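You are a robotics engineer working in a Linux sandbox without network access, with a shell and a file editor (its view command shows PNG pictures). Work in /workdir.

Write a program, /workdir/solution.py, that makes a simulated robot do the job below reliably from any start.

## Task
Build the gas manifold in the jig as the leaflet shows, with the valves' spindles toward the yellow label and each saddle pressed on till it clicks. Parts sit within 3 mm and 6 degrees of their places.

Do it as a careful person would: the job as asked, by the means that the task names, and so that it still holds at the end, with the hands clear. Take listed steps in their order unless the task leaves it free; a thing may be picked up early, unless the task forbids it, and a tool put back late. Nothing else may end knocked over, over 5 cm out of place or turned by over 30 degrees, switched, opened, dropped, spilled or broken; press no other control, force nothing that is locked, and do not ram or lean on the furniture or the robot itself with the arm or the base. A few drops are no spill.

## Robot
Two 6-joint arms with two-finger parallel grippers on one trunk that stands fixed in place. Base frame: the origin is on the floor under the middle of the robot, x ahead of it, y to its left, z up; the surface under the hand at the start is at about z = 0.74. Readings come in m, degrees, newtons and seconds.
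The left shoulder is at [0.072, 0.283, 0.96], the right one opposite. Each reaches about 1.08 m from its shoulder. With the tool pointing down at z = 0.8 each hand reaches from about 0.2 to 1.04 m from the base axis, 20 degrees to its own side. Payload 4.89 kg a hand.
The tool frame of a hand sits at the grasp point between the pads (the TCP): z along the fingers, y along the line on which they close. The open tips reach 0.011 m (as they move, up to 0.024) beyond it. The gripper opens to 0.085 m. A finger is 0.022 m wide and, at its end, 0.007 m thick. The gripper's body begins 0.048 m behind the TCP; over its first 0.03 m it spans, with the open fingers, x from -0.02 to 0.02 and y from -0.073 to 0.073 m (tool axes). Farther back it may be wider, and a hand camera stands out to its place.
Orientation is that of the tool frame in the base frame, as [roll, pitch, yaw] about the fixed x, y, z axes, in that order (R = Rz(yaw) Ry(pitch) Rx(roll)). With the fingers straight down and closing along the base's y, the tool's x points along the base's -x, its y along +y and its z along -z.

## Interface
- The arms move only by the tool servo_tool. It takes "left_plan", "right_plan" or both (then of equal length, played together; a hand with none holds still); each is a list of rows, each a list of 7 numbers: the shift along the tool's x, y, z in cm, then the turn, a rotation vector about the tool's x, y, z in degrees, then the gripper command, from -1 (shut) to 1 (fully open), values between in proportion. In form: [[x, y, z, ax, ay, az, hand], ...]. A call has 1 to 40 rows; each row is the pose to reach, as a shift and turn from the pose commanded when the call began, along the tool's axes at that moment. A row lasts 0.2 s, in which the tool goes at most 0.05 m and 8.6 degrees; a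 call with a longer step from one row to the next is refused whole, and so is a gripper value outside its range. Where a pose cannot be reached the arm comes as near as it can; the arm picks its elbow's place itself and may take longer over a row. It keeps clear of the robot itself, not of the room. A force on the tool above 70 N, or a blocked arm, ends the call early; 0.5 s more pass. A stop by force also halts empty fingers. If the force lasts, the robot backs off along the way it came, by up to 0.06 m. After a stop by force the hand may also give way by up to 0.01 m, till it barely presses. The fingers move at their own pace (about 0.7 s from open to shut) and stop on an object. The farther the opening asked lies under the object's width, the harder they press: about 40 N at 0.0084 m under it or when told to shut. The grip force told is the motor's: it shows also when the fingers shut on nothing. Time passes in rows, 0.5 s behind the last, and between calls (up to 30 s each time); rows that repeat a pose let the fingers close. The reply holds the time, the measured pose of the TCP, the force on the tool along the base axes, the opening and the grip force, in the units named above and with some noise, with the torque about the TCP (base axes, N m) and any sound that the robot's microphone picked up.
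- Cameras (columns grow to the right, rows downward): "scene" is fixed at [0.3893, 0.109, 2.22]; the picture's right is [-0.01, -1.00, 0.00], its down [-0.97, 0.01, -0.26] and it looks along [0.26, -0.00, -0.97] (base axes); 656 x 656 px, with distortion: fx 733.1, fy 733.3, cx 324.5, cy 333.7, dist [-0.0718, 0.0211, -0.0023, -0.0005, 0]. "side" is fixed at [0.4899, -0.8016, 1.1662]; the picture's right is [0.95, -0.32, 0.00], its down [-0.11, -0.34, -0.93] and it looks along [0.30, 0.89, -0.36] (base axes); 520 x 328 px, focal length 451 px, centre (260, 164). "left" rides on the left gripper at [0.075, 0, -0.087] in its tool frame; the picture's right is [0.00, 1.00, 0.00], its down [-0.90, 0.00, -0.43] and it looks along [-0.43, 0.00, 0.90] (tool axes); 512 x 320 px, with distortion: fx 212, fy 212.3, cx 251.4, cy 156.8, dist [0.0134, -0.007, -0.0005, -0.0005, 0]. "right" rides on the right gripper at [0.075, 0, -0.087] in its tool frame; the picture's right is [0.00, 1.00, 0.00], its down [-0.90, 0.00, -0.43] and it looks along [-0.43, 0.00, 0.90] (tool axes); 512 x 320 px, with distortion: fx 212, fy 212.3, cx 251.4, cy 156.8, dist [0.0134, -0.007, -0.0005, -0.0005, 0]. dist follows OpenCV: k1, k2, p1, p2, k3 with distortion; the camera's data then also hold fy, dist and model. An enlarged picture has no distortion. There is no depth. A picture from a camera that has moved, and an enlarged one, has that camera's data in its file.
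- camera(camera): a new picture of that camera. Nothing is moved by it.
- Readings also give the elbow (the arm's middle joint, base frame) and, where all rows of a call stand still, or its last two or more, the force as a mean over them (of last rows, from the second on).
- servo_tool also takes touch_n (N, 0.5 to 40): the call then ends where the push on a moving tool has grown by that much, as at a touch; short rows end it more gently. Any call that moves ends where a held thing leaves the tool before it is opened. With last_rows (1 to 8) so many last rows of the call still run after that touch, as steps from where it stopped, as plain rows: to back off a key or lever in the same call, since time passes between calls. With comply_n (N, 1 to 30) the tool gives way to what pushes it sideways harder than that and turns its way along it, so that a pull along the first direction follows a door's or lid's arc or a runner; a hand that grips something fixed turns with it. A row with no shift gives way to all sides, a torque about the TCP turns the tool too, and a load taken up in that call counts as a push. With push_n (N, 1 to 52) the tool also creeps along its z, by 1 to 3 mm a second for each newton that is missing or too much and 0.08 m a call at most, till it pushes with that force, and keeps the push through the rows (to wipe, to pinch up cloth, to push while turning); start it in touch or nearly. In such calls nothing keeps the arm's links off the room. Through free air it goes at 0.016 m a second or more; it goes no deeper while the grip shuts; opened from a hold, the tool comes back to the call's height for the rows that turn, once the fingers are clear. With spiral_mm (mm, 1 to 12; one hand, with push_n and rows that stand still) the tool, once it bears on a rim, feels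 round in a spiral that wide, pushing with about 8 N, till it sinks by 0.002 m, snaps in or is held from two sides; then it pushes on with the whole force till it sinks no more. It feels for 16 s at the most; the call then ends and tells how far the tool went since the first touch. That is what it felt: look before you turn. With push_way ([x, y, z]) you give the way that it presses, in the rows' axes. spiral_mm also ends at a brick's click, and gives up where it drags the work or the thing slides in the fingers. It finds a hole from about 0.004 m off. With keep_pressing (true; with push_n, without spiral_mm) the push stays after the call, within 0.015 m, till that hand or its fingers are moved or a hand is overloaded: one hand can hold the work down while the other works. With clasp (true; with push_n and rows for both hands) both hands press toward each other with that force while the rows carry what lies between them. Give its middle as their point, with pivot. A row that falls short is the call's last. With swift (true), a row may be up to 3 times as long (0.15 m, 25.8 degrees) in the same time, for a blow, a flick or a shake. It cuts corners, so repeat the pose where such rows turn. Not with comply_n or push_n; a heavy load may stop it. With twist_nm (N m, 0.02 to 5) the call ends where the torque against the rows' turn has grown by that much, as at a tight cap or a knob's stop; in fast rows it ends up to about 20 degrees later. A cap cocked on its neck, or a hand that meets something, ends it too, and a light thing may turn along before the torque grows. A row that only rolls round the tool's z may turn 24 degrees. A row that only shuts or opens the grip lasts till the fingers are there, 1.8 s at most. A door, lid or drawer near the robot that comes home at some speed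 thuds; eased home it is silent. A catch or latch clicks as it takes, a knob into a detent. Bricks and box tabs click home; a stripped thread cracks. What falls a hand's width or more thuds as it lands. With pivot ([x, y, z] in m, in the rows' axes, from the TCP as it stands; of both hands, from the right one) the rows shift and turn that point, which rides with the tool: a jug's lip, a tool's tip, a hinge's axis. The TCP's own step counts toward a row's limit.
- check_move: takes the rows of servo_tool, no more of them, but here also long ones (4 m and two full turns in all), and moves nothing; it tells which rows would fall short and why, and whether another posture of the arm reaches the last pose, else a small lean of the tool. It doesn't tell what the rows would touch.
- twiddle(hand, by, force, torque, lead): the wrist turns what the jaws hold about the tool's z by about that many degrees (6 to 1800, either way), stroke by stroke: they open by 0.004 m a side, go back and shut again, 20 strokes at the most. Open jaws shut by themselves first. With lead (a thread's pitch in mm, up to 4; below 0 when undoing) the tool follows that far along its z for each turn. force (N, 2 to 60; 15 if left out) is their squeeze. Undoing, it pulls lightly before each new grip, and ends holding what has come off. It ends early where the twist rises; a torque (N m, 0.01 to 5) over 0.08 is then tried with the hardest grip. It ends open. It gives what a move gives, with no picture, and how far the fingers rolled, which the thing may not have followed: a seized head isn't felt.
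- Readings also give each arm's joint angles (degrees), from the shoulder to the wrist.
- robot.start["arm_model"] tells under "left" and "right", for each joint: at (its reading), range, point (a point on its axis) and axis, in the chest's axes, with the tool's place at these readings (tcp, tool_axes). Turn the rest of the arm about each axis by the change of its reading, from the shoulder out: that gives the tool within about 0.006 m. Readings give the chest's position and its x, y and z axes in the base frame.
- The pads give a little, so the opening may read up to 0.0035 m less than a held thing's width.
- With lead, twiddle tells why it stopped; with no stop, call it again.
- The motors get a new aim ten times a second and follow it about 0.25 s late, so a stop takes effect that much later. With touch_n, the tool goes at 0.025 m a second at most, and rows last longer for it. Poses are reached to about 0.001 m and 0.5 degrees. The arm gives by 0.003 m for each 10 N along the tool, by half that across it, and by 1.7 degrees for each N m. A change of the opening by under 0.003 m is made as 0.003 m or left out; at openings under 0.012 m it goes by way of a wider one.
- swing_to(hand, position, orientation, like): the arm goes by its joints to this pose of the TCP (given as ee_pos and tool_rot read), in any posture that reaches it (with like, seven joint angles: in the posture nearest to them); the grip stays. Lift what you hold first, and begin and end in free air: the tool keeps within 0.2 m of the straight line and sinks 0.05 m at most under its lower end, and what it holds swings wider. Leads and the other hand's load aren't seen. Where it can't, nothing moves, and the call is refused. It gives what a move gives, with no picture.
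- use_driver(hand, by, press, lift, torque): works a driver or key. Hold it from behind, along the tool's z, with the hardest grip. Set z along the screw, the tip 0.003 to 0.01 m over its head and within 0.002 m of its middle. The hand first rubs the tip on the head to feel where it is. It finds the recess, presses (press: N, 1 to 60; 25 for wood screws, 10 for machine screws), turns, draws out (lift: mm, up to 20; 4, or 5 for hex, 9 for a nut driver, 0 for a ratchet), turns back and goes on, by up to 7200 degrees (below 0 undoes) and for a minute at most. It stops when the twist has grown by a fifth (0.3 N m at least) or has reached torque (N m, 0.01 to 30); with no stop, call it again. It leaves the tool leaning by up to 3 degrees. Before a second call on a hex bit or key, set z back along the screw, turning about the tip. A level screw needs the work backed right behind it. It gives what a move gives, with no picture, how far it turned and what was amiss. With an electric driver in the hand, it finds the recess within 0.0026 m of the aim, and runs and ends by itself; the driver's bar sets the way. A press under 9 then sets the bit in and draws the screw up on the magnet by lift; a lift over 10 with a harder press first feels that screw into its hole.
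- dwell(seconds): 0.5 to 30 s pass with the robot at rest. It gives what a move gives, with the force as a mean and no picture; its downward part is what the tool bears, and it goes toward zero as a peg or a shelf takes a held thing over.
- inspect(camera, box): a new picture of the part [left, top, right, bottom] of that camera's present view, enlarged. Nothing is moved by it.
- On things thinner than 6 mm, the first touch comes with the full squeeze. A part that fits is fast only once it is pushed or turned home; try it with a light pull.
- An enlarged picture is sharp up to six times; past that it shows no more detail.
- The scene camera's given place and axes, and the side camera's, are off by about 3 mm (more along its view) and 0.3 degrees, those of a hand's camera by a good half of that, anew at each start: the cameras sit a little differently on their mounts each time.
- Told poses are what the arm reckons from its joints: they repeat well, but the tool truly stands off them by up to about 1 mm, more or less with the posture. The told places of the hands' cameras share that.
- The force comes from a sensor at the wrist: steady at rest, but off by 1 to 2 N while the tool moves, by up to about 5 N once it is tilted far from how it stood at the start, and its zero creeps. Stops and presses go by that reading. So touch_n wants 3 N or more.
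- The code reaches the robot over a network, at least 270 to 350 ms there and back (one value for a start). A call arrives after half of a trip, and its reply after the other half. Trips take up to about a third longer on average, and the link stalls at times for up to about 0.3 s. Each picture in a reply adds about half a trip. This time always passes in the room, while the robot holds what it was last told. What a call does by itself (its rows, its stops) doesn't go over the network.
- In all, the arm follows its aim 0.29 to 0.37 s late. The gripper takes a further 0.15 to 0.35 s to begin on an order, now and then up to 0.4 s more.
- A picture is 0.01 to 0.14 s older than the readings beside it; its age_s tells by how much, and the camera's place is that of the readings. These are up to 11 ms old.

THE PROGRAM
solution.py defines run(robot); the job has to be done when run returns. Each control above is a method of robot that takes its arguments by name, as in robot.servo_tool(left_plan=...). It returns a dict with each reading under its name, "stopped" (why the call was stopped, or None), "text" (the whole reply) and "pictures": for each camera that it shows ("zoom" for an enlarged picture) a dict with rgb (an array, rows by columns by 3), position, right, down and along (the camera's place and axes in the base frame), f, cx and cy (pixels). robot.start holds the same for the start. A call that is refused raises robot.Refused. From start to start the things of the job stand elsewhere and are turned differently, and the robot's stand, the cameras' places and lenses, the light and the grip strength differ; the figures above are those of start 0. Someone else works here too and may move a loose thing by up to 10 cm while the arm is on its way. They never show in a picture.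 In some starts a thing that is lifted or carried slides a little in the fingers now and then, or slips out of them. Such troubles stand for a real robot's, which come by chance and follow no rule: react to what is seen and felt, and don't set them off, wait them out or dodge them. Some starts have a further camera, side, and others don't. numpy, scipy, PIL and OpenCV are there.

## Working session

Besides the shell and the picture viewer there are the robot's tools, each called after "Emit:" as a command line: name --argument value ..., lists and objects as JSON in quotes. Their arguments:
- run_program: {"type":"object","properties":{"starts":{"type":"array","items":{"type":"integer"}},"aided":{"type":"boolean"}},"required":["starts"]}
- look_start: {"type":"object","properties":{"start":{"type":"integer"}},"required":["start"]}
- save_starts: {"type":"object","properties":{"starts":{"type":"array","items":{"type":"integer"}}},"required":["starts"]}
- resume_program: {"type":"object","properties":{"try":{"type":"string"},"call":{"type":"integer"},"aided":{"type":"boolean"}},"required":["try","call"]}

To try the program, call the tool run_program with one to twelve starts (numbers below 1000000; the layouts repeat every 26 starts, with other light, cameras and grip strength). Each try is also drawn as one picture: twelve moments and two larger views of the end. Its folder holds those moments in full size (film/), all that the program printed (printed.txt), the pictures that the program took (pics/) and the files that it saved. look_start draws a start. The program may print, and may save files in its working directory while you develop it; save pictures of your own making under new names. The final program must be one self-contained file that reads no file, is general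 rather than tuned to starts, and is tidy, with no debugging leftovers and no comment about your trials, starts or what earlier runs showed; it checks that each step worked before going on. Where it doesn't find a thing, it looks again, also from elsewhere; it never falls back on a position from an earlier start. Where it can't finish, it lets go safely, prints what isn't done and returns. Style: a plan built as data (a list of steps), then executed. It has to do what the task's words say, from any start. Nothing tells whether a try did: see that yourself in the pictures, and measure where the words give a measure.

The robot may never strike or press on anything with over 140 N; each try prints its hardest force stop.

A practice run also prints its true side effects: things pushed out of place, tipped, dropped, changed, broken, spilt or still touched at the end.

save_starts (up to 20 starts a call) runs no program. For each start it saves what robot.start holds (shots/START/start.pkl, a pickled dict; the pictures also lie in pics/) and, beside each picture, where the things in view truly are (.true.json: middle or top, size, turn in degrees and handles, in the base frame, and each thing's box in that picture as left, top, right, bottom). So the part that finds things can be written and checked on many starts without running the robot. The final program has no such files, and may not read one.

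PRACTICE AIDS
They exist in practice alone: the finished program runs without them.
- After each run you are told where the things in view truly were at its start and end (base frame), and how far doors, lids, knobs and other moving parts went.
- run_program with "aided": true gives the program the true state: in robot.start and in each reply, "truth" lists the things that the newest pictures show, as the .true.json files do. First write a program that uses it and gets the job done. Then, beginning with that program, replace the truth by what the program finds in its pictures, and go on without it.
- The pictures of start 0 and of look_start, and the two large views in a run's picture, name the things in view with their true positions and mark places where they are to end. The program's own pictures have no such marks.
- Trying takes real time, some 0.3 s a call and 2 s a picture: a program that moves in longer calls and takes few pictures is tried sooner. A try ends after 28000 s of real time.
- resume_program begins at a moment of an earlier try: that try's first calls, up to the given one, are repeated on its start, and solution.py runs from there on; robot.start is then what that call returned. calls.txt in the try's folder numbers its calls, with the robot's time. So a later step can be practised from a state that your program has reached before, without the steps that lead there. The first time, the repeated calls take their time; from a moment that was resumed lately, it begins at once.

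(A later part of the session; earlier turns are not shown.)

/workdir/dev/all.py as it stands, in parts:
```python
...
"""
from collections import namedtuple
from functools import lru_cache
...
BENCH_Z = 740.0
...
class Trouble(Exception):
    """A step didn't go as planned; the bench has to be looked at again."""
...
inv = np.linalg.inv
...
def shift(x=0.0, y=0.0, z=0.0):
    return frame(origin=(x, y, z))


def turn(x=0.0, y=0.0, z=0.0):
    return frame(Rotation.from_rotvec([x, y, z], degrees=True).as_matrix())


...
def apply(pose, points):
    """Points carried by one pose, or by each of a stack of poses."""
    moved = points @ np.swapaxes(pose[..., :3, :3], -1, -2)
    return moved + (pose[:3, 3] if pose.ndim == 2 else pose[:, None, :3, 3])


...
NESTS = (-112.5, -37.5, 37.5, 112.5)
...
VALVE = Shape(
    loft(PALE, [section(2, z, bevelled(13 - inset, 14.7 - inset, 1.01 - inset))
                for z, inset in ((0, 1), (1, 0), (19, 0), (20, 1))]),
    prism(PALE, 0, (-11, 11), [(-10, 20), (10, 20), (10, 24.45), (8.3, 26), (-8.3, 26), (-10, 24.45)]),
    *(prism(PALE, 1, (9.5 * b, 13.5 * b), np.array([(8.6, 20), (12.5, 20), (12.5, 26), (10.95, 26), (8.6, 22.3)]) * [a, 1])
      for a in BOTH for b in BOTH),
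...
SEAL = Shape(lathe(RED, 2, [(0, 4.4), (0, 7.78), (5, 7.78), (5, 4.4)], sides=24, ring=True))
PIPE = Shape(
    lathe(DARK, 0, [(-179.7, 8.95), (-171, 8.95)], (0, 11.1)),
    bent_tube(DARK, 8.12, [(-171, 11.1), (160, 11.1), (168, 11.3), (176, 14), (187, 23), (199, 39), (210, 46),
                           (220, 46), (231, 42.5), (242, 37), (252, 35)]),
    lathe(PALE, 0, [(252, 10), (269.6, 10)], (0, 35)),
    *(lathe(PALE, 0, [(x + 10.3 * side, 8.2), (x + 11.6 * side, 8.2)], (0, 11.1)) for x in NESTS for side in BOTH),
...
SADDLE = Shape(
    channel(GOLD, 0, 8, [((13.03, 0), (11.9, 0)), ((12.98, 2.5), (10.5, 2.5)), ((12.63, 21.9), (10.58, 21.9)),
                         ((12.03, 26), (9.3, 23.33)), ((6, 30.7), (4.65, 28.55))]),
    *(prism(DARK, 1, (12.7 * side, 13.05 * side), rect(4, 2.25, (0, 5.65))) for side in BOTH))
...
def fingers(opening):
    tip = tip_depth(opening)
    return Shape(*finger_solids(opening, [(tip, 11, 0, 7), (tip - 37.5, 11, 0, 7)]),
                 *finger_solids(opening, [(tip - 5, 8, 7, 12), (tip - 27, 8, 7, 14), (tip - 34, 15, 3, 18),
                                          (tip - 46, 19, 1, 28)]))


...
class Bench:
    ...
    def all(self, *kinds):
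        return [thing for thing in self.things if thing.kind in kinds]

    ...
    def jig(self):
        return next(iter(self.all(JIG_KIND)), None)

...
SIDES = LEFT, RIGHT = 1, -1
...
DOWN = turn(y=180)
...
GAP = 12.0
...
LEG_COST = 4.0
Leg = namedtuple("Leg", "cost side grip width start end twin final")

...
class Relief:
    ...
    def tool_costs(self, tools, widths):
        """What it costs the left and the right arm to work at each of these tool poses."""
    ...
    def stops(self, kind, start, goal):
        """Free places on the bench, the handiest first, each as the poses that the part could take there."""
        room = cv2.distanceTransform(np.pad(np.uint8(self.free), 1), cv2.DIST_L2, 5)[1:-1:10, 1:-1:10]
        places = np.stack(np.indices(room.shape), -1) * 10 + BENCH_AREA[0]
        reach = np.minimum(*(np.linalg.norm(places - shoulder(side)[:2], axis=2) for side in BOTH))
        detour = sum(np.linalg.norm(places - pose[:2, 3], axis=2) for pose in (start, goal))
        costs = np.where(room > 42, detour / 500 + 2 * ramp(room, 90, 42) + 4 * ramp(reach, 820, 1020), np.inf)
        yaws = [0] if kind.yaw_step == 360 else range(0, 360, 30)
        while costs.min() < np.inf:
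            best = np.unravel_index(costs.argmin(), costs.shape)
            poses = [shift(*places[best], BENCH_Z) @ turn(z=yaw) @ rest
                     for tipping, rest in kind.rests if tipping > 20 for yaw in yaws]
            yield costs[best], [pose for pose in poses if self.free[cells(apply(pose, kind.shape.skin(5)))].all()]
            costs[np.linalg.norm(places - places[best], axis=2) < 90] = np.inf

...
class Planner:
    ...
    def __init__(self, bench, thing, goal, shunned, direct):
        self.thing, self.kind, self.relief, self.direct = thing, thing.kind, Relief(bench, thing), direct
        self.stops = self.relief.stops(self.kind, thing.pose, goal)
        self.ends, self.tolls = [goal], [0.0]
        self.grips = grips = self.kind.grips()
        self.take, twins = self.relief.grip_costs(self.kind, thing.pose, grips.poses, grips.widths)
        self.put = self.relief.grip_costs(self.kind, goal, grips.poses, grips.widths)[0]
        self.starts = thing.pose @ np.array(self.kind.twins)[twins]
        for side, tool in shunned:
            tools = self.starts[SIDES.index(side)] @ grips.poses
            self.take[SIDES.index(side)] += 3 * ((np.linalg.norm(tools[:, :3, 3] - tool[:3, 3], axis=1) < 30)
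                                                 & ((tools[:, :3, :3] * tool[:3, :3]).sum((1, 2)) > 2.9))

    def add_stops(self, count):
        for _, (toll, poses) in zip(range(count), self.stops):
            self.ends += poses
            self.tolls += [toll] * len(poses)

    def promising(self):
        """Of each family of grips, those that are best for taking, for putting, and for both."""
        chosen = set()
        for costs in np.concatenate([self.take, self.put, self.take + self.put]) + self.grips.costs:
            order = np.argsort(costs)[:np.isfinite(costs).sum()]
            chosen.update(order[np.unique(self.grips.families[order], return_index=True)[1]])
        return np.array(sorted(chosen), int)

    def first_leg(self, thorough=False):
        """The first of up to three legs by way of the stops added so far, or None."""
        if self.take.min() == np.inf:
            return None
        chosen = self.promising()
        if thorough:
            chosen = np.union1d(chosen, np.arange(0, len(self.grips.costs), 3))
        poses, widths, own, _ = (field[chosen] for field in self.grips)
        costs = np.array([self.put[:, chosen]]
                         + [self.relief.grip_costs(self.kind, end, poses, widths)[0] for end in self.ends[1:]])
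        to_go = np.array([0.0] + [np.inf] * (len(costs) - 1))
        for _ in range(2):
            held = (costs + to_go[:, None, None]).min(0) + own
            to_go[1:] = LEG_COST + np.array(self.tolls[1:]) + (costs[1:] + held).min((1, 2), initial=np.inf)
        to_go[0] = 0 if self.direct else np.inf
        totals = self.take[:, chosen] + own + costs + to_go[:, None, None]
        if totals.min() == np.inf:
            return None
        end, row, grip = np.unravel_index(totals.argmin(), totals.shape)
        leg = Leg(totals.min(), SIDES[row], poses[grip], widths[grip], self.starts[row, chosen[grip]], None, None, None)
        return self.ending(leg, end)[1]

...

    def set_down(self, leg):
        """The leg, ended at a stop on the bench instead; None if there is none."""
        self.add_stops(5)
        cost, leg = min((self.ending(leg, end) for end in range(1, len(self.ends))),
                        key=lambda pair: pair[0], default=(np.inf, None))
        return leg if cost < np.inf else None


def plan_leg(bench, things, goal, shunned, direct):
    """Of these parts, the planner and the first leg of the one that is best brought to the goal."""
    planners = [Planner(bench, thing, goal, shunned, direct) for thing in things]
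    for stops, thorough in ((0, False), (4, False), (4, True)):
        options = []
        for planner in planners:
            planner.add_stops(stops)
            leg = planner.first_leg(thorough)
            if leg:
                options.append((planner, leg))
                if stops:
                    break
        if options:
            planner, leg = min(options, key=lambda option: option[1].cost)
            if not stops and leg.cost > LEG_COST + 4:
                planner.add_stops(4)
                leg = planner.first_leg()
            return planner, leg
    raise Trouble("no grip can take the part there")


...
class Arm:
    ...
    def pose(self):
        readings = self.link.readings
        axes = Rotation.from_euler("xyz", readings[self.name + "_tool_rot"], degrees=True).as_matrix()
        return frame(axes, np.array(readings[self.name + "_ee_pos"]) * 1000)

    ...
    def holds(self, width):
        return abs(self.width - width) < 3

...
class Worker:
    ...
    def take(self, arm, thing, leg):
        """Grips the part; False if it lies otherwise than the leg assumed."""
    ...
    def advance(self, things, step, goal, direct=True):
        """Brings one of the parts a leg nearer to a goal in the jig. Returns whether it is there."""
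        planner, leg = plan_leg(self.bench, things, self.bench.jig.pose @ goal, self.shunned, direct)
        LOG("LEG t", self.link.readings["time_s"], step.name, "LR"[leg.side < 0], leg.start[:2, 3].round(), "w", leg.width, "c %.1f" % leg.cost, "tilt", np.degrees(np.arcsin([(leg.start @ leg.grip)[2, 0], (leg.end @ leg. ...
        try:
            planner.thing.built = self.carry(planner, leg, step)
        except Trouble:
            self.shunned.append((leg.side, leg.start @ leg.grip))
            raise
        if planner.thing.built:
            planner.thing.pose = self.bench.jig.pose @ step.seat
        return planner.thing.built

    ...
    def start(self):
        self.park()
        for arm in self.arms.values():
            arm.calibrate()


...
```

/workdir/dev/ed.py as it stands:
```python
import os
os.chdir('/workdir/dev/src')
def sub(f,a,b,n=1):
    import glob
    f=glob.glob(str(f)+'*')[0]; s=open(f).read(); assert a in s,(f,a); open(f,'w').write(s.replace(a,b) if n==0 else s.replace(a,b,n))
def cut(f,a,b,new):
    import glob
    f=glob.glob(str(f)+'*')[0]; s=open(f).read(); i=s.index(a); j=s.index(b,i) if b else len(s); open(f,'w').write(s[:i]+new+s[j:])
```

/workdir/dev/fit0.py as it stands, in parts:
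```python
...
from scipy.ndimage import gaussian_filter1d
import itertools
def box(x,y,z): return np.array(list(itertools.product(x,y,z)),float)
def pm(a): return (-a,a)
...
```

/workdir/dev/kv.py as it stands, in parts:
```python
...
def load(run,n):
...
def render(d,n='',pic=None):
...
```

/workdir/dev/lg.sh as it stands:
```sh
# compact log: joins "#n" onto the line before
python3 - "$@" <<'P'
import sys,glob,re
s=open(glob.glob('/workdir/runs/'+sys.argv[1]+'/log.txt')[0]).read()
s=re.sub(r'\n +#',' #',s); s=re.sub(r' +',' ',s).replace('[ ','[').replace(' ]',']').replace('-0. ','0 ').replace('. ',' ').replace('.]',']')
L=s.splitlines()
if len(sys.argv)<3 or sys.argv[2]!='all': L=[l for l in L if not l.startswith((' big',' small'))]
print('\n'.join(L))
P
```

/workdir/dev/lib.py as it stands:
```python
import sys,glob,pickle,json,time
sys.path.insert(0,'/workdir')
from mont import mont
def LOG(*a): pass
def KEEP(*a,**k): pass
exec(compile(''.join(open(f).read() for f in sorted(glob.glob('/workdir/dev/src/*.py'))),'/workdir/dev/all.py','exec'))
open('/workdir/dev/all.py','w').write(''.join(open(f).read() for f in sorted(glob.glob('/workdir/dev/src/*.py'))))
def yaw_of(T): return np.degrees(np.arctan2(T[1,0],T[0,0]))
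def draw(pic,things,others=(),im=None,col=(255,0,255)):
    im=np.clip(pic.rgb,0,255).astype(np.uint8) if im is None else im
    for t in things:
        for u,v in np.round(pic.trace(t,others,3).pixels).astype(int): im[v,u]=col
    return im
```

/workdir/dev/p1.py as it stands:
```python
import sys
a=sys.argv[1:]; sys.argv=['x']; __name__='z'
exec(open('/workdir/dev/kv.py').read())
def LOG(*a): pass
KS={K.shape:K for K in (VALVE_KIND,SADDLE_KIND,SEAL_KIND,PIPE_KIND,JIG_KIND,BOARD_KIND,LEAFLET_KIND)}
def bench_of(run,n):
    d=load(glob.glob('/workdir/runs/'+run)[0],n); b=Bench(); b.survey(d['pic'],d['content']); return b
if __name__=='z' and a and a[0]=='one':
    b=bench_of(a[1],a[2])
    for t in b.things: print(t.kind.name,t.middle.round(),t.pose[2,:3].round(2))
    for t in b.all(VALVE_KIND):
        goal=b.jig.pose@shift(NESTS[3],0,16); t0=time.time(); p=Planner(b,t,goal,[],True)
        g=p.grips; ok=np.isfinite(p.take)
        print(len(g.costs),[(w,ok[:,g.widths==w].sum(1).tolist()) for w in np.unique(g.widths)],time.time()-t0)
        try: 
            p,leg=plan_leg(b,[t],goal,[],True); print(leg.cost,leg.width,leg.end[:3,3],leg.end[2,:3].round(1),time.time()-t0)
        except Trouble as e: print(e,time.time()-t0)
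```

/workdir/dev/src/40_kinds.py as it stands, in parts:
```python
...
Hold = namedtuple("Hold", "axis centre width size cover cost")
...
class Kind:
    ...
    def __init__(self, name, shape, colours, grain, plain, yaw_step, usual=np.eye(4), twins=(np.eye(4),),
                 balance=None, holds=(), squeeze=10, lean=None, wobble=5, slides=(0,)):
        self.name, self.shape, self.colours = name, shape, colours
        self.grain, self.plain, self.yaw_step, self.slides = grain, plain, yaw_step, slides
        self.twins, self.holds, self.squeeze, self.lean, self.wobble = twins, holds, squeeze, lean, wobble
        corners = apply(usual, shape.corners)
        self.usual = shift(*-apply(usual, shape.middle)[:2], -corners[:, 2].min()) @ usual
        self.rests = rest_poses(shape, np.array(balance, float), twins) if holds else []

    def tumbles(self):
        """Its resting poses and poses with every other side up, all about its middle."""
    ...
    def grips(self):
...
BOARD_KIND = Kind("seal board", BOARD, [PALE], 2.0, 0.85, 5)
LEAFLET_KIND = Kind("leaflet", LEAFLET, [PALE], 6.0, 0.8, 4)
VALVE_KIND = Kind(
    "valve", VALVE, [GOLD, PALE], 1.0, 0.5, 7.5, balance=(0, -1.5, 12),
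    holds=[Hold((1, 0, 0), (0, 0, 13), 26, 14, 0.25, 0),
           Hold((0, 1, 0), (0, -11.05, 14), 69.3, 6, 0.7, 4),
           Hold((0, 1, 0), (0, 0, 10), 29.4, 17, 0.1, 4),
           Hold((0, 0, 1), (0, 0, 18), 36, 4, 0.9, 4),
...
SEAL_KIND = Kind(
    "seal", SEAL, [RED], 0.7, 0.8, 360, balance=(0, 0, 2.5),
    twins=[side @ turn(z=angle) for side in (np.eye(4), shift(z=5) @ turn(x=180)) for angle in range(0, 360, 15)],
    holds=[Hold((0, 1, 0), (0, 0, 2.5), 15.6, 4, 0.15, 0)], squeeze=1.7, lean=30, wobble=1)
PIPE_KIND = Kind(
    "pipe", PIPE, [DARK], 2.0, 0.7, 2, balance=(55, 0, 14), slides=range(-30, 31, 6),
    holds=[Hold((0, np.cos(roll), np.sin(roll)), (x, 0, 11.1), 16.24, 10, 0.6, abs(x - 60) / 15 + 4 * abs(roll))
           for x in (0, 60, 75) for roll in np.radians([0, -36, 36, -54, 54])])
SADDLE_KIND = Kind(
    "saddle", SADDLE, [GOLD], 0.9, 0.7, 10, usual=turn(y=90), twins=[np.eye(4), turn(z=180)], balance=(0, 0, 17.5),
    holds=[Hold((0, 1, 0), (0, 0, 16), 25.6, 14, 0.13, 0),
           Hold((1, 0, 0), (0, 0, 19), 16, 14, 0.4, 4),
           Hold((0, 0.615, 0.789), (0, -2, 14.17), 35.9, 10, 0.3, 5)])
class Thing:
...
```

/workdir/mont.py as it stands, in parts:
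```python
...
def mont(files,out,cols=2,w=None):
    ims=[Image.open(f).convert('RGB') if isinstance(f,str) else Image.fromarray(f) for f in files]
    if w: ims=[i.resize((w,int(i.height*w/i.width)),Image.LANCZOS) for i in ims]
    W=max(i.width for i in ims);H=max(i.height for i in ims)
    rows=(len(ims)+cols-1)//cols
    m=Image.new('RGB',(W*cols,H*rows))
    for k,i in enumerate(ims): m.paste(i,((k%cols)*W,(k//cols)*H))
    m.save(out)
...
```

```bash
cd /workdir; sh dev/lg.sh 020_start5 | awk '/LEG.*seal 3/{p=1} /LEG.*pipe/{p=0} p' | cut -c1-130 | grep -v "lowered\|look valve" | head -75;  sh dev/lg.sh 020_start2 | grep -B6 "TROUBLE seal" | cut -c1-130
```

```text
LEG t 330.8 seal 3 on its spigot R [926 -282] w 15.6 c 2.2 tilt [30 30] 
 look seal 0.89 [0.4 -0.1 0] [0 0 2.2] #31
 shut 14.8 1.2 [0.1 -0.2 0.7]
 hand 0.35 [-1.2 -1.3 -0.7] [0.1 1.8 -0.1] 13.9 #32
 aside True 13.899999999999999 [829 3 856]
TROUBLE seal 3 on its spigot: the seal isn't in the fingers as it should be
LEG t 388.1 seal 3 on its spigot R [920 -197] w 15.6 c 2.2 tilt [30 30] 
 look seal 0.9 [1 -0.9 0] [0.1 0 -1.1] #34
 shut 15.1 4.6 [-0.6 0.1 0.2]
 hand 0.94 [0.3 0.1 -0] [0 -1.1 -0] 15.1 #35
 look seal 0.97 [0.7 -0.1 0.1] [-1.1 0 0.3] #37
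LEG t 458.3 seal 4 on its spigot R [960 -49] w 15.6 c 4.2 tilt [30 30] 
 look seal 0.91 [0.3 0.3 0] [0 0.1 -0] #38
 shut 14.5 1.5 [0 -0.6 0.4]
 !! ['heard: thud'] None
 aside True 13.299999999999999 [842 -24 869]
TROUBLE seal 4 on its spigot: INJECTED drop
 stray 0.94 [845 -26 752]
 examine seal [843 -27 750] 3 0.84 281 ([843.3, -27.0, 749.2], [0.02, 0.02, -1.0]) #40
 truth [830 11 784] 63.0 0
 truth [843 -27 750] 138.0 180
LEG t 563.8 seal 4 on its spigot R [843 -27] w 15.6 c 6.0 tilt [0 0] 
 look seal 0.95 [-0.1 0.3 0] [0 0 0.3] #41
 shut 14.8 1.2 [0.2 0.1 -0.3]
 hand 0.32 [0.1 -4.9 -0.5] [0.2 1.9 -0.1] 13.9 #42
 aside True 13.899999999999999 [830 -63 858]
TROUBLE seal 4 on its spigot: the seal isn't in the fingers as it should be
 stray 0.97 [842 -26 752]
 examine seal [843 -27 750] 3 0.87 280 ([843.3, -27.3, 749.4], [0.01, 0.0, 1.0]) #44
 truth [830 11 784] 63.0 0
 truth [843 -27 750] 137.0 180
LEG t 666.0 seal 4 on its spigot R [843 -27] w 15.6 c 5.6 tilt [0 0] 
 look seal 0.97 [0.1 -0.2 0] [0 0 -0.3] #45
 shut 14.8 1.0 [-0.3 0.2 -0.2]
 hand 0.3 [-0.5 -5.2 -0.4] [0.1 4 -0] 14.5 #46
 aside True 14.5 [831 -63 859]
TROUBLE seal 4 on its spigot: the seal isn't in the fingers as it should be
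 stray 0.97 [842 -26 752]
 examine seal [844 -27 750] 3 0.9 305 ([843.6, -27.5, 749.3], [0.01, 0.0, 1.0]) #48
 truth [830 11 784] 63.0 0
 truth [843 -27 750] 134.0 180
LEG t 766.1 seal 4 on its spigot L [844 -28] w 15.6 c 6.5 tilt [0 0] 
 look seal 0.97 [-0.6 -0.6 0] [0 0 0.2] #49
 shut 13.9 1.3 [0 0 0.1]
 hand 0.16 [-1.8 -0.1 -1] [0 2.9 -0] 13.3 #50
 aside True 13.299999999999999 [831 -63 858]
TROUBLE seal 4 on its spigot: the seal isn't in the fingers as it should be
 stray 0.96 [845 -30 752]
 examine seal [843 -28 751] 3 0.9 461 ([842.7, -27.9, 750.5], [-0.02, -0.03, 1.0]) #52
 truth [830 11 784] 63.0 0
 truth [843 -27 750] 129.0 180
LEG t 868.5 seal 4 on its spigot L [843 -28] w 15.6 c 6.2 tilt [2 0] 
 look seal 0.78 [0.1 -0.2 -0] [0.2 -0.1 -1.5] #53
 shut 13.9 0.4 [0.2 0.2 0.3]
 hand 0.31 [0 -5.2 -0.3] [0.1 2 -0] 13.9 #54
 aside True 13.899999999999999 [831 -63 858]
TROUBLE seal 4 on its spigot: the seal isn't in the fingers as it should be
 stray 0.99 [846 -27 752]
 examine seal [845 -29 751] 3 0.83 271 ([844.9, -28.7, 750.0], [-0.07, -0.03, 1.0]) #56
 truth [830 11 784] 63.0 0
 truth [844 -28 750] 124.0 180
LEG t 962.6 seal 4 on its spigot R [845 -29] w 15.6 c 9.1 tilt [2 0] 
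 look seal 0.85 [-0.3 0.1 0] [0.1 -0.1 0.2] #57
 shut 13.9 0.3 [-0.1 -0.4 -1.1]
 hand 0.18 [0.9 -0.7 -0.2] [0 3.9 0] 13.9 #58
 aside True 13.899999999999999 [830 -62 857]
TROUBLE seal 4 on its spigot: the seal isn't in the fingers as it should be
 stray 0.98 [844 -27 752]
 examine seal [845 -28 750] 3 0.89 289 ([844.9, -28.2, 749.4], [-0.01, 0.02, -1.0]) #60
 truth [830 11 784] 63.0 0
 truth [845 -28 750] 123.0 180
LEG t 1078.1 seal 4 on its spigot R [845 -28] w 15.6 c 8.7 tilt [0 0] 
 look seal 0.96 [0 -0.1 0] [0 0 0] #61
 shut 13.9 2.1 [0.3 0 -0.2]
 hand 0.14 [-3.2 -0.8 -1.3] [0.4 -2.3 0] 13.3 #62
LEG t 517.7 seal 3 on its spigot R [959 -307] w 15.6 c 2.2 tilt [30 30] 
 look seal 0.89 [0 -0.4 0] [0.1 0 -0.2] #36
 shut 14.0 1.2 [0.2 -0.3 0.3]
 hand 0.32 [-0.9 -2.1 0.1] [0.3 -3.3 0.2] 13.6 #37
 aside True 13.6 [830 54 855]
 lowered True [-0.3 1 1.5] [-0.6, 0.2, 0.6]
TROUBLE seal 3 on its spigot: the seal isn't in the fingers as it should be
```

```bash
cd /workdir; python3 dev/kv.py 020_start5 a 3 440 32 35 41 42 54 58; python3 dev/kv.py 020_start2 b 3 440 36 37;  sh dev/lg.sh 020_start5 | awk '/#62/{p=1} /LEG.*pipe/{p=0} p' | cut -c1-130; grep -h -A3 "LEG.*seal" runs/01[789]*/log.txt runs/020*/log.txt | grep shut | awk '{print $2,$3}' | sort | uniq -c | awk '{printf "%s/%s ", $2,$3}'
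```

```text
 hand 0.14 [-3.2 -0.8 -1.3] [0.4 -2.3 0] 13.3 #62
 aside True 13.299999999999999 [830 -63 858]
 lowered False [0.4 0.3 -1.7] [-0.3, 0.1, 0.6]
TROUBLE seal 4 on its spigot: the seal isn't in the fingers as it should be
 stray 0.9 [845 -23 752]
 examine seal [843 -24 751] 3 0.86 249 ([842.6, -23.3, 749.2], [-0.01, 0.02, -1.0]) #64
 truth [830 11 784] 63.0 0
 truth [842 -23 750] -17.0 0
LEG t 1178.4 seal 4 on its spigot L [843 -23] w 15.6 c 9.9 tilt [1 -0] 
 look seal 0.96 [-0.7 -0.8 0.1] [0 0 -0.6] #65
 shut 14.8 1.1 [-0.1 0.3 -0]
 hand 0.87 [0.5 0 0.3] [-0.1 -5 -0] 14.8 #66
 look valve 0.82 [-0.5 -0.6 0.1] [-0.2 -0.4 0.3] #67
 lowered False [0 0 -2] [-0.5, -0.7, 1.0]
 look seal 0.94 [0.3 0.3 -0] [1.2 1.5 0.3] #68
12.4/2.6 12.7/3.5 13.1/1.7 13.2/1.4 13.9/0.3 13.9/0.4 13.9/0.8 13.9/1.3 13.9/2.1 14.0/0.5 14.0/1.1 14.0/1.2 14.3/0.9 14.4/0.9 14.4/1.0 14.4/1.6 14.5/0.9 14.5/1.3 14.5/1.5 14.5/1.7 14.8/0.8 14.8/1.0 14.8/1.1 14.8/1.2 14.8/1.5 14.8/1.7 14.8/1.9 14.8/2.1 14.8/2.3 14.8/2.4 14.8/3.4 14.9/1.8 14.9/1.9 14.9/2.0 14.9/2.5 14.9/2.8 15.1/1.7 15.1/2.2 15.1/2.4 15.1/2.5 15.1/3.0 15.1/3.1 15.1/3.6 15.1/3.9 15.1/4.1 15.1/4.6 15.2/2.2 15.2/2.8 15.2/3.2 15.2/4.2 15.2/4.3 15.2/4.7 15.2/6.7 15.5/5.3 15.6/12.2 15.6/2.8 15.6/3.7 15.6/4.0 15.6/5.1 15.6/5.6 15.6/7.3 15.6/8.6 15.6/9.6 15.7/2.7 15.7/3.3 15.7/3.7 15.7/4.1 
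```

View /workdir/v/a.png

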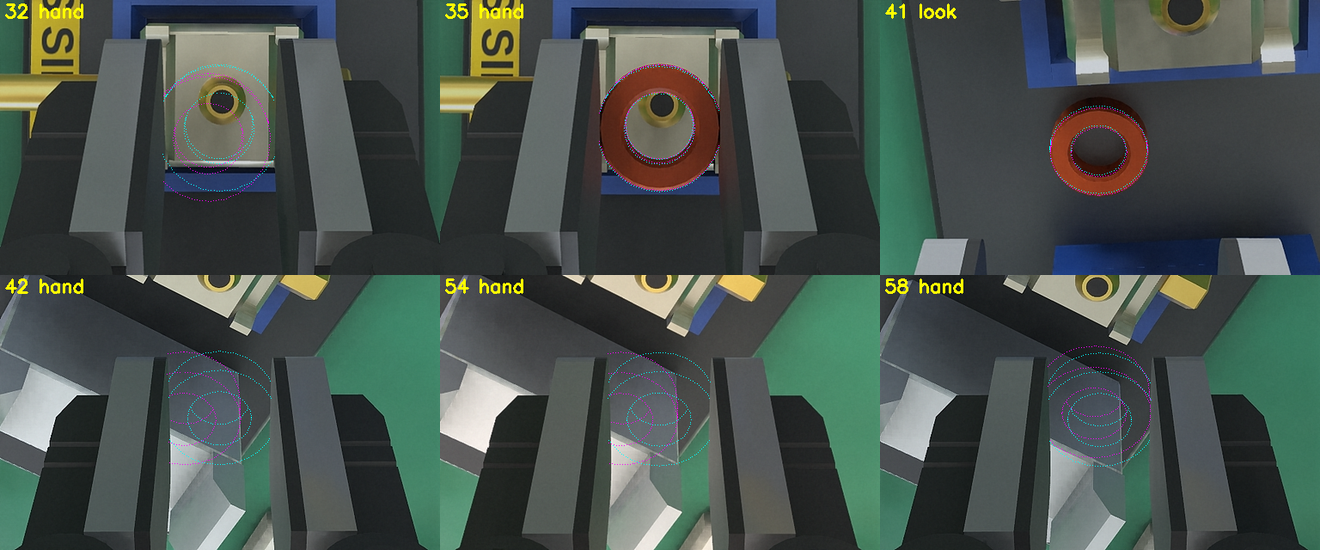

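```bash
cd /workdir; head -3 runs/020_start5/calls.txt | cut -c1-200; awk '{print}' runs/020_start5/calls.txt | grep -nE " (3[4-5][0-9]|57[0-9]|58[0-9])\.[0-9] s" | cut -c1-110 | head -30
```

```text
1 3.9 s servo_tool
2 6.9 s servo_tool
3 8.9 s servo_tool
140:140 341.6 s servo_tool
141:141 342.0 s inspect
142:142 343.6 s servo_tool
143:143 346.5 s servo_tool
144:144 348.3 s servo_tool
145:145 350.3 s servo_tool
146:146 351.7 s servo_tool
147:147 356.7 s servo_tool
219:219 571.8 s servo_tool
220:220 572.2 s inspect
221:221 573.8 s servo_tool
222:222 576.8 s servo_tool
223:223 578.6 s servo_tool
224:224 580.6 s servo_tool
225:225 582.0 s servo_tool
226:226 586.8 s servo_tool
227:227 587.1 s inspect
228:228 589.2 s dwell
```

```bash
cd /workdir; cat > solution.py <<'E'
import numpy as np, cv2
def run(robot):
    ims=[]
    def g(w,dz=0,n=3):
        return robot.servo_tool(right_plan=[[0,0,dz,0,0,0,2*w/85.2-1]]*n)
    for w in (14,13,12,11,10,8):
        r=g(w); a=(r['right_gripper_width']*1000,r['right_grasp_force'])
        r=robot.dwell(seconds=1.5); b=(r['right_gripper_width']*1000,r['right_grasp_force'])
        im=robot.inspect(camera='right',box=[206,130,296,186])['pictures']['zoom']['rgb']; ims.append(cv2.resize(im,(384,240)))
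        print(w,np.round([*a,*b],1))
        r=g(27)
    cv2.imwrite('exp.png',np.vstack([np.hstack(ims[:3]),np.hstack(ims[3:])])[...,::-1])
E
```

```text
(no output)
```

Emit:
resume_program --try "020_start5" --call 222

```text
start 5: the program ran to its end; ended at 618 s after 24 calls; force stops 0; side effects: none; picture: runs/021_start5/film.png
truly, at the start (base frame, m): short manifold pipe middle [0.694, -0.14, 0.769], turned 93.0 degrees; clip-on valve middle [0.699, 0.196, 0.758], turned -128.0 degrees; valve seal middle [0.918, -0.156, 0.762], turned -86.0 degrees; clip-on valve middle [0.841, 0.324, 0.758], turned -100.0 degrees; valve seal middle [0.921, -0.198, 0.762], turned -86.0 degrees; clip-on valve middle [0.867, 0.416, 0.758], turned 45.0 degrees; valve seal middle [0.924, -0.24, 0.762], turned -86.0 degrees; clip-on valve middle [1.041, 0.293, 0.758], turned 147.0 degrees; valve seal middle [0.926, -0.281, 0.762], turned -86.0 degrees; spring saddle middle [0.894, -0.348, 0.748], turned -41.0 degrees; spring saddle middle [1.053, -0.392, 0.748], turned -155.0 degrees; spring saddle middle [0.768, -0.112, 0.748], turned -26.0 degrees; spring saddle middle [0.825, -0.275, 0.748], turned -68.0 degrees; seal board middle [0.922, -0.219, 0.751], turned -86.0 degrees
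truly, at the end (base frame, m): short manifold pipe middle [0.694, -0.14, 0.769], turned 93.0 degrees; clip-on valve middle [0.82, 0.087, 0.774], turned -90.0 degrees; valve seal middle [0.83, 0.162, 0.784], turned 64.0 degrees; clip-on valve middle [0.819, 0.012, 0.774], turned -90.0 degrees; valve seal middle [0.83, 0.011, 0.784], turned 63.0 degrees; clip-on valve middle [0.819, 0.162, 0.774], turned -90.0 degrees; valve seal middle [0.831, 0.087, 0.784], turned 64.0 degrees; clip-on valve middle [0.819, -0.063, 0.774], turned -90.0 degrees; valve seal middle [0.843, -0.027, 0.75], turned 124.0 degrees; spring saddle middle [0.894, -0.348, 0.748], turned -41.0 degrees; spring saddle middle [1.053, -0.392, 0.748], turned -155.0 degrees; spring saddle middle [0.768, -0.112, 0.748], turned -26.0 degrees; spring saddle middle [0.825, -0.275, 0.748], turned -68.0 degrees; seal board middle [0.922, -0.219, 0.751], turned -86.0 degrees; leaflet middle [1.116, 0.007, 0.873], turned -103.0 degrees
14 [14.5  0.3 14.8  1.6]
13 [13.9  1.1 13.9  1. ]
12 [12.4  2.4 12.8  2.7]
11 [12.1  2.6 12.1  2.7]
10 [11.2  3.5 11.2  3.9]
8 [10.   6.  10.   6.2]
```

View /workdir/runs/021_start5/exp.png

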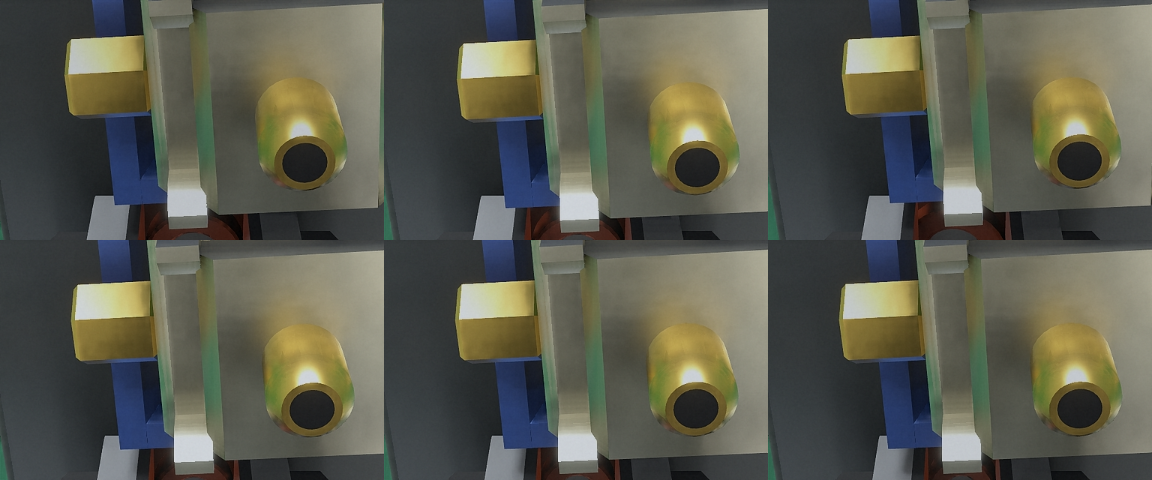

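```bash
cd /workdir; cat > solution.py <<'E'
import numpy as np, cv2
def run(robot):
    ims=[]; st={'r':robot.start}
    def z(): return st['r']['right_ee_pos'][2]*1000
    def g(w,to=None,n=3,**k):
        dz=0 if to is None else (z()-to)/10
        st['r']=r=robot.servo_tool(right_plan=[[0,0,dz*min(1,(i+1)/(n-1)),0,0,0,2*w/85.2-1] for i in range(n)],**k); return r
    z0=z(); r=g(27.6,z0-8,10,touch_n=3); floor=z(); print('planned',z0,'floor',floor,r['right_force'])
    for h,w in ((2.5,13.9),(2.5,12.2),(1.5,13.9),(1.5,12.2),(0.6,13.9),(0.6,12.2)):
        g(27.6,floor+h); r=g(w); a=(z()-floor,r['right_gripper_width']*1000,r['right_grasp_force']); z1=z()
        r=g(w,z1+40,6); b=(r['right_gripper_width']*1000,r['right_grasp_force'])
        im=robot.inspect(camera='right',box=[206,165,296,221])['pictures']['zoom']['rgb']; ims.append(cv2.resize(im,(320,200)))
        print(h,w,np.round([*a,*b],1),r['stopped'])
        g(w,z1+1,8); g(27.6)
    cv2.imwrite('exp.png',np.vstack([np.hstack(ims[:3]),np.hstack(ims[3:])])[...,::-1])
E
```

```text
(no output)
```

Emit:
resume_program --try "020_start5" --call 222

```text
start 5: the program ran to its end; ended at 644 s after 37 calls; force stops 0; side effects: none; picture: runs/022_start5/film.png
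truly, at the start (base frame, m): short manifold pipe middle [0.694, -0.14, 0.769], turned 93.0 degrees; clip-on valve middle [0.699, 0.196, 0.758], turned -128.0 degrees; valve seal middle [0.918, -0.156, 0.762], turned -86.0 degrees; clip-on valve middle [0.841, 0.324, 0.758], turned -100.0 degrees; valve seal middle [0.921, -0.198, 0.762], turned -86.0 degrees; clip-on valve middle [0.867, 0.416, 0.758], turned 45.0 degrees; valve seal middle [0.924, -0.24, 0.762], turned -86.0 degrees; clip-on valve middle [1.041, 0.293, 0.758], turned 147.0 degrees; valve seal middle [0.926, -0.281, 0.762], turned -86.0 degrees; spring saddle middle [0.894, -0.348, 0.748], turned -41.0 degrees; spring saddle middle [1.053, -0.392, 0.748], turned -155.0 degrees; spring saddle middle [0.768, -0.112, 0.748], turned -26.0 degrees; spring saddle middle [0.825, -0.275, 0.748], turned -68.0 degrees; seal board middle [0.922, -0.219, 0.751], turned -86.0 degrees
truly, at the end (base frame, m): short manifold pipe middle [0.694, -0.14, 0.769], turned 93.0 degrees; clip-on valve middle [0.82, 0.087, 0.774], turned -90.0 degrees; valve seal middle [0.83, 0.162, 0.784], turned 64.0 degrees; clip-on valve middle [0.819, 0.012, 0.774], turned -90.0 degrees; valve seal middle [0.83, 0.011, 0.784], turned 63.0 degrees; clip-on valve middle [0.819, 0.162, 0.774], turned -90.0 degrees; valve seal middle [0.831, 0.087, 0.784], turned 64.0 degrees; clip-on valve middle [0.819, -0.063, 0.774], turned -90.0 degrees; valve seal middle [0.843, -0.028, 0.75], turned 123.0 degrees; spring saddle middle [0.894, -0.348, 0.748], turned -41.0 degrees; spring saddle middle [1.053, -0.392, 0.748], turned -155.0 degrees; spring saddle middle [0.768, -0.112, 0.748], turned -26.0 degrees; spring saddle middle [0.825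, -0.275, 0.748], turned -68.0 degrees; seal board middle [0.922, -0.219, 0.751], turned -86.0 degrees; leaflet middle [1.116, 0.007, 0.873], turned -103.0 degrees
planned 774.0 floor 772.1 [-0.5, -0.1, 1.5]
2.5 13.9 [ 2.5 14.5  0.8 14.5  0.4] None
2.5 12.2 [ 2.2 13.3  1.8 13.3  1.8] None
1.5 13.9 [ 1.8 14.5  0.9 14.5  0.8] None
1.5 12.2 [ 1.5 12.8  1.6 12.8  2.1] None
0.6 13.9 [ 0.8 13.9  1.1 13.9  0.1] None
0.6 12.2 [ 0.6 12.4  1.8 12.4  1.7] None
```

View /workdir/runs/022_start5/exp.png

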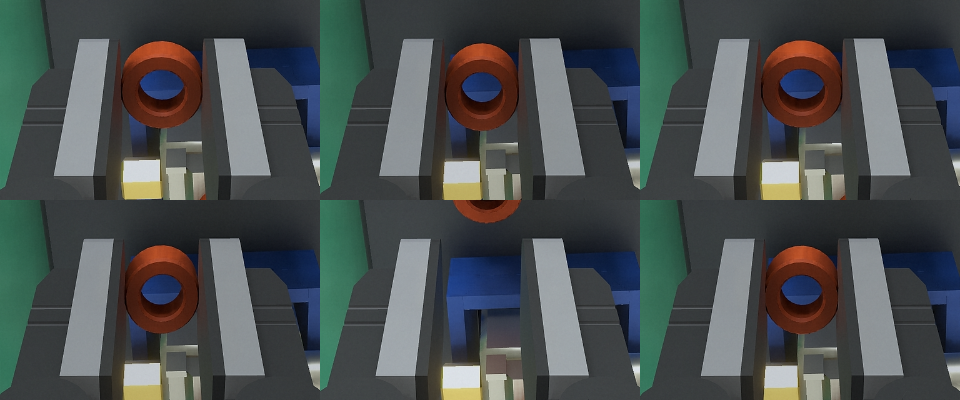

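```bash
cd /workdir; python3 - <<'E'
exec(open('/workdir/dev/ed.py').read())
sub(40,'15.6, 4, 0.15, 0)], squeeze=1.7','15.6, 4, 0.15, 0)], squeeze=3.3')
sub(80,'return abs(self.width - width) < 3','return -4.5 < self.width - width < 3')
E
for s in 11 1 2; do sh dev/lg.sh 020_start$s | grep -E "examine|truth|stray" | tail -7 | cut -c1-130; echo; done
```

```text
 examine seal [873 116 755] 3 0.89 344 ([873.1, 115.9, 754.6], [-0.76, -0.65, -0.03]) #56
 truth [873 116 755] 155.0 90
 truth [880 163 784] 22.0 0
 stray 0.91 [872 117 755]
 examine seal [873 116 755] 3 0.88 335 ([873.1, 115.8, 754.6], [-0.88, -0.48, -0.04]) #58
 truth [873 116 755] 155.0 90
 truth [880 163 784] 22.0 0

 truth [900 -106 763] 74.0 141
 stray 0.53 [794 -85 753]
 stray 0.88 [796 -82 749]
 examine valve [798 -79 749] 3 0 0 False #41
 stray 1.96 [907 -109 764]
 examine valve [908 -109 762] 3 0.81 1310 ([898.7, -105.2, 760.7], [-0.08, -0.63, -0.77]) #42
 truth [900 -106 763] 74.0 141

 truth [845 242 763] -91.0 180
 stray 0.08 [854 59 753] #77
 stray 0.06 [854 136 757] #78
 stray 0.38 [854 239 781]
 stray 0.51 [854 241 780]
 examine saddle [852 240 781] 3 0.8 554 ([844.6, 242.3, 763.3], [-0.0, -0.0, -1.0]) #79
 truth [845 242 763] -91.0 180
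```

```bash
cd /workdir; python3 - <<'E'
import sys; sys.argv=['x']; __name__='z'
exec(open('/workdir/dev/kv.py').read())
ims=[]
for r,n in (('020_start11',58),('020_start1',42),('020_start2',79)):
    d=load('/workdir/runs/'+r,n); ims+=[render(d,n,p) for p in d['P']]
mont(ims,'/workdir/v/a.png',3,420)
E
```

```text
(no output)
```

View /workdir/v/a.png

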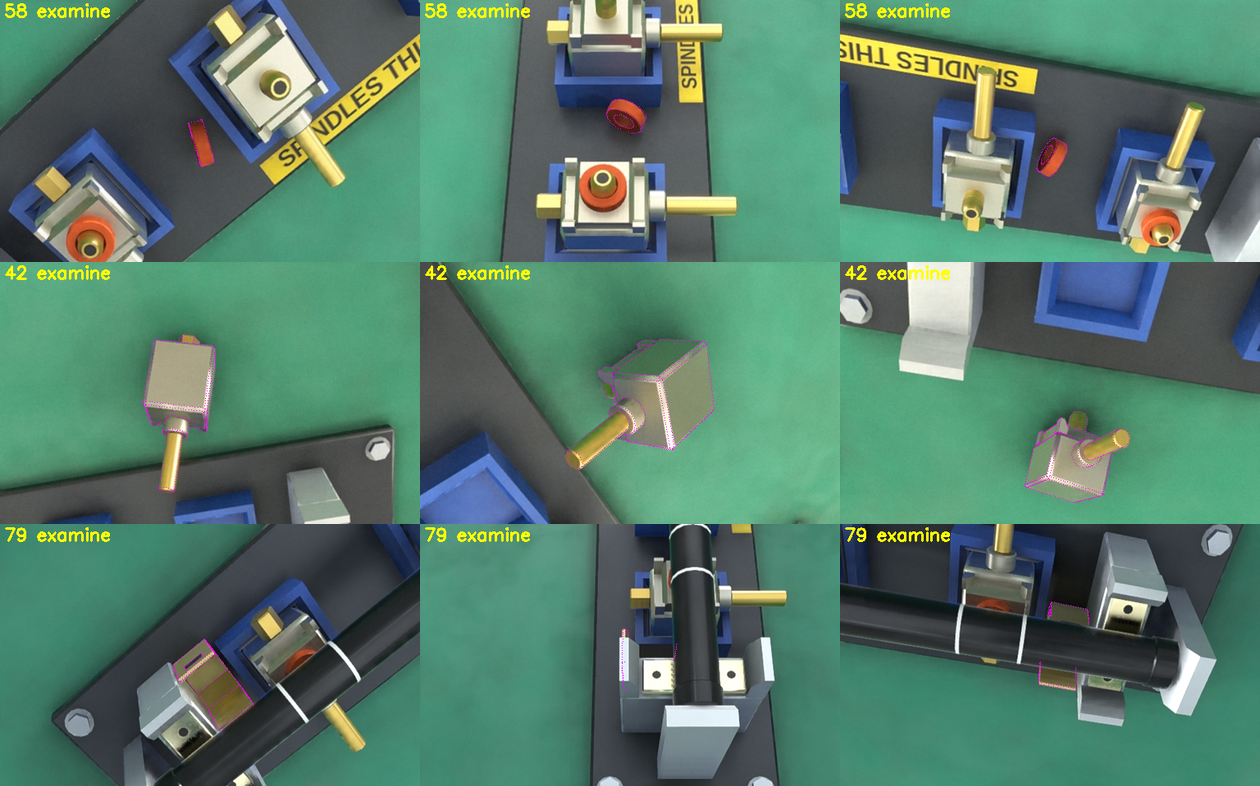

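```bash
cd /workdir; cat > /tmp/e.py <<'E'
exec(open('/workdir/dev/ed.py').read())
sub(40,'holds=[Hold((0, 1, 0), (0, 0, 2.5), 15.6, 4, 0.15, 0)], squeeze=3.3','holds=[Hold((0, 1, 0), (0, 0, 2.5), 15.6, 4, 0.15, 0), Hold((0, 0, 1), (0, 0, 2.5), 5, 8, 0.4, 2)],\n    squeeze=3.3')
sub(70,'Leg = namedtuple("Leg", "cost side grip width start end twin final")','''LEANS = np.array([turn(z=yaw) @ DOWN @ turn(y=lean) for yaw in range(0, 360, 30) for lean in range(-45, 46, 15)])

# One grip on a part, from start to end. A final leg ends at the goal, as this twin of it;
# after one that isn't steady the part may topple.
Leg = namedtuple("Leg", "cost side grip width start end twin final steady", defaults=(None, None, False, True))''')
sub(70,'self.starts[row, chosen[grip]], None, None, None)','self.starts[row, chosen[grip]])')
sub(70,'yield costs[best], [pose','yield places[best], costs[best], [pose')
sub(70,'''        self.ends, self.tolls = [goal], [0.0]''','''        self.places, self.ends, self.tolls = [], [goal], [0.0]''')
sub(70,'''        for _, (toll, poses) in zip(range(count), self.stops):
''','''        for _, (place, toll, poses) in zip(range(count), self.stops):
            self.places.append(place)
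''')
sub(70,'"""Free places on the bench, the handiest first, each as the poses that the part could take there."""','"""Free places on the bench, the handiest first, each with its cost and the poses that the part can take."""')
sub(70,'''    def set_down(self, leg):''','''    def into_the_open(self):
        """A leg that lets the part go at a free place, as near to a steady pose as the hand can turn it."""
        steady = np.array([(rest @ twin)[2, :3] for _, rest in self.kind.steady for twin in self.kind.twins])
        legs = []
        for index in self.promising():
            grip, width, own, _ = (field[index] for field in self.grips)
            points = np.concatenate([apply(inv(grip), self.kind.shape.corners), fingers(round(width + GAP)).corners])
            heights = BENCH_Z + 2 - apply(LEANS, points)[..., 2].min(1)
            for row, place in itertools.product(np.flatnonzero(self.take[:, index] < np.inf), self.places[:2]):
                tools = np.array([shift(*place, height) for height in heights]) @ LEANS
                ends = tools @ inv(grip)
                costs = (self.relief.tool_costs(tools, np.full(len(tools), width))[row] + self.take[row, index]
                         + own / 2 + 12 * (1 - (ends[:, 2, :3] @ steady.T).max(1)))
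                legs.append(Leg(costs.min(), SIDES[row], grip, width, self.starts[row, index],
                                ends[costs.argmin()], steady=False))
        return min((leg for leg in legs if leg.cost < np.inf), key=lambda leg: leg.cost, default=None)

    def set_down(self, leg):''')
sub(70,'''                     for tipping, rest in kind.rests if tipping > 20 for yaw in yaws]''','''                     for _, rest in kind.steady for yaw in yaws]''')
sub(70,'''    raise Trouble("no grip can take the part there")''','''    for planner in planners:
        if leg := planner.into_the_open():
            return planner, leg
    raise Trouble("the hand can't get at the part")''')
sub(40,'''if holds else []
''','''if holds else []
        self.steady = [(tipping, rest) for tipping, rest in self.rests if tipping > 20]
''')
sub(10,'from collections','import itertools\nfrom collections')
sub(90,'''        if planner.thing.built:
''','''        self.stale = not leg.steady
        if planner.thing.built:
''')
E
python3 /tmp/e.py; cat > dev/p3.py <<'E'
import sys
A=sys.argv[1:]; sys.argv=['x']
exec(open('/workdir/dev/p1.py').read())
for K in (VALVE_KIND,SEAL_KIND,SADDLE_KIND,PIPE_KIND): print(K.name,len(K.grips().costs),[(round(t),r[2,:3].round(1).tolist()) for t,r in K.rests])
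for s in A:
    r,n=s.split(':'); run=r[:3]+'_start'+r[3:]; d=load('/workdir/runs/'+run,n)
    b=bench_of(run,1); b.bare|=b.top&~b.clutter
    far=[t for t in b.things if t.kind in (LEAFLET_KIND,BOARD_KIND)]+[t for t in b.all(PIPE_KIND) if not any(o.shape is PIPE for o in d['O'])]
    b.things=far+[Thing(KS[o.shape],o.pose) for o in d['O'] if KS[o.shape] not in (LEAFLET_KIND,BOARD_KIND)]
    t=Thing(KS[d['T'].shape],d['T'].pose); b.things.append(t); t0=time.time()
    goal=b.jig.pose@shift(NESTS[3],0,{VALVE:16,SEAL:46,SADDLE:37.5}[t.shape])
    try:
        p,leg=plan_leg(b,[t],goal,[],True); print(s,'%.1f'%leg.cost,leg.width,leg.steady,leg.end[:3,3].round(),t.pose[2,:3].round(1),leg.end[2,:3].round(1),(leg.start@leg.grip)[2,:3].round(1),(leg.end@leg.grip)[2,:3].round(1),'%.0fs'%(time.time()-t0))
    except Trouble as e: print(s,e,'%.0fs'%(time.time()-t0))
E
python3 dev/p3.py 02011:58 0201:42 0202:79
```

```text
valve 8110 [(45, [0.0, 0.0, 1.0]), (28, [1.0, 0.0, 0.0]), (28, [-1.0, 0.0, 0.0])]
seal 1085 [(72, [0.0, 0.0, 1.0])]
saddle 8649 [(58, [1.0, 0.0, 0.0]), (32, [0.0, 1.0, -0.0]), (25, [0.0, 0.0, 1.0]), (24, [0.0, 0.0, -1.0]), (13, [0.0, 0.6, -0.8])]
pipe 13466 [(54, [0.0, 0.0, 1.0]), (36, [0.0, 1.0, -0.2]), (36, [0.0, -1.0, -0.2])]
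02011:58 the hand can't get at the part 1s
0201:42 8.4 26.0 False [ 772. -353.  752.] [-0.1 -0.6 -0.8] [ 0.  -0.7  0.7] [-0.8 -0.1 -0.6] [ 0.7  0.  -0.7] 7s
0202:79 the hand can't get at the part 0s
```

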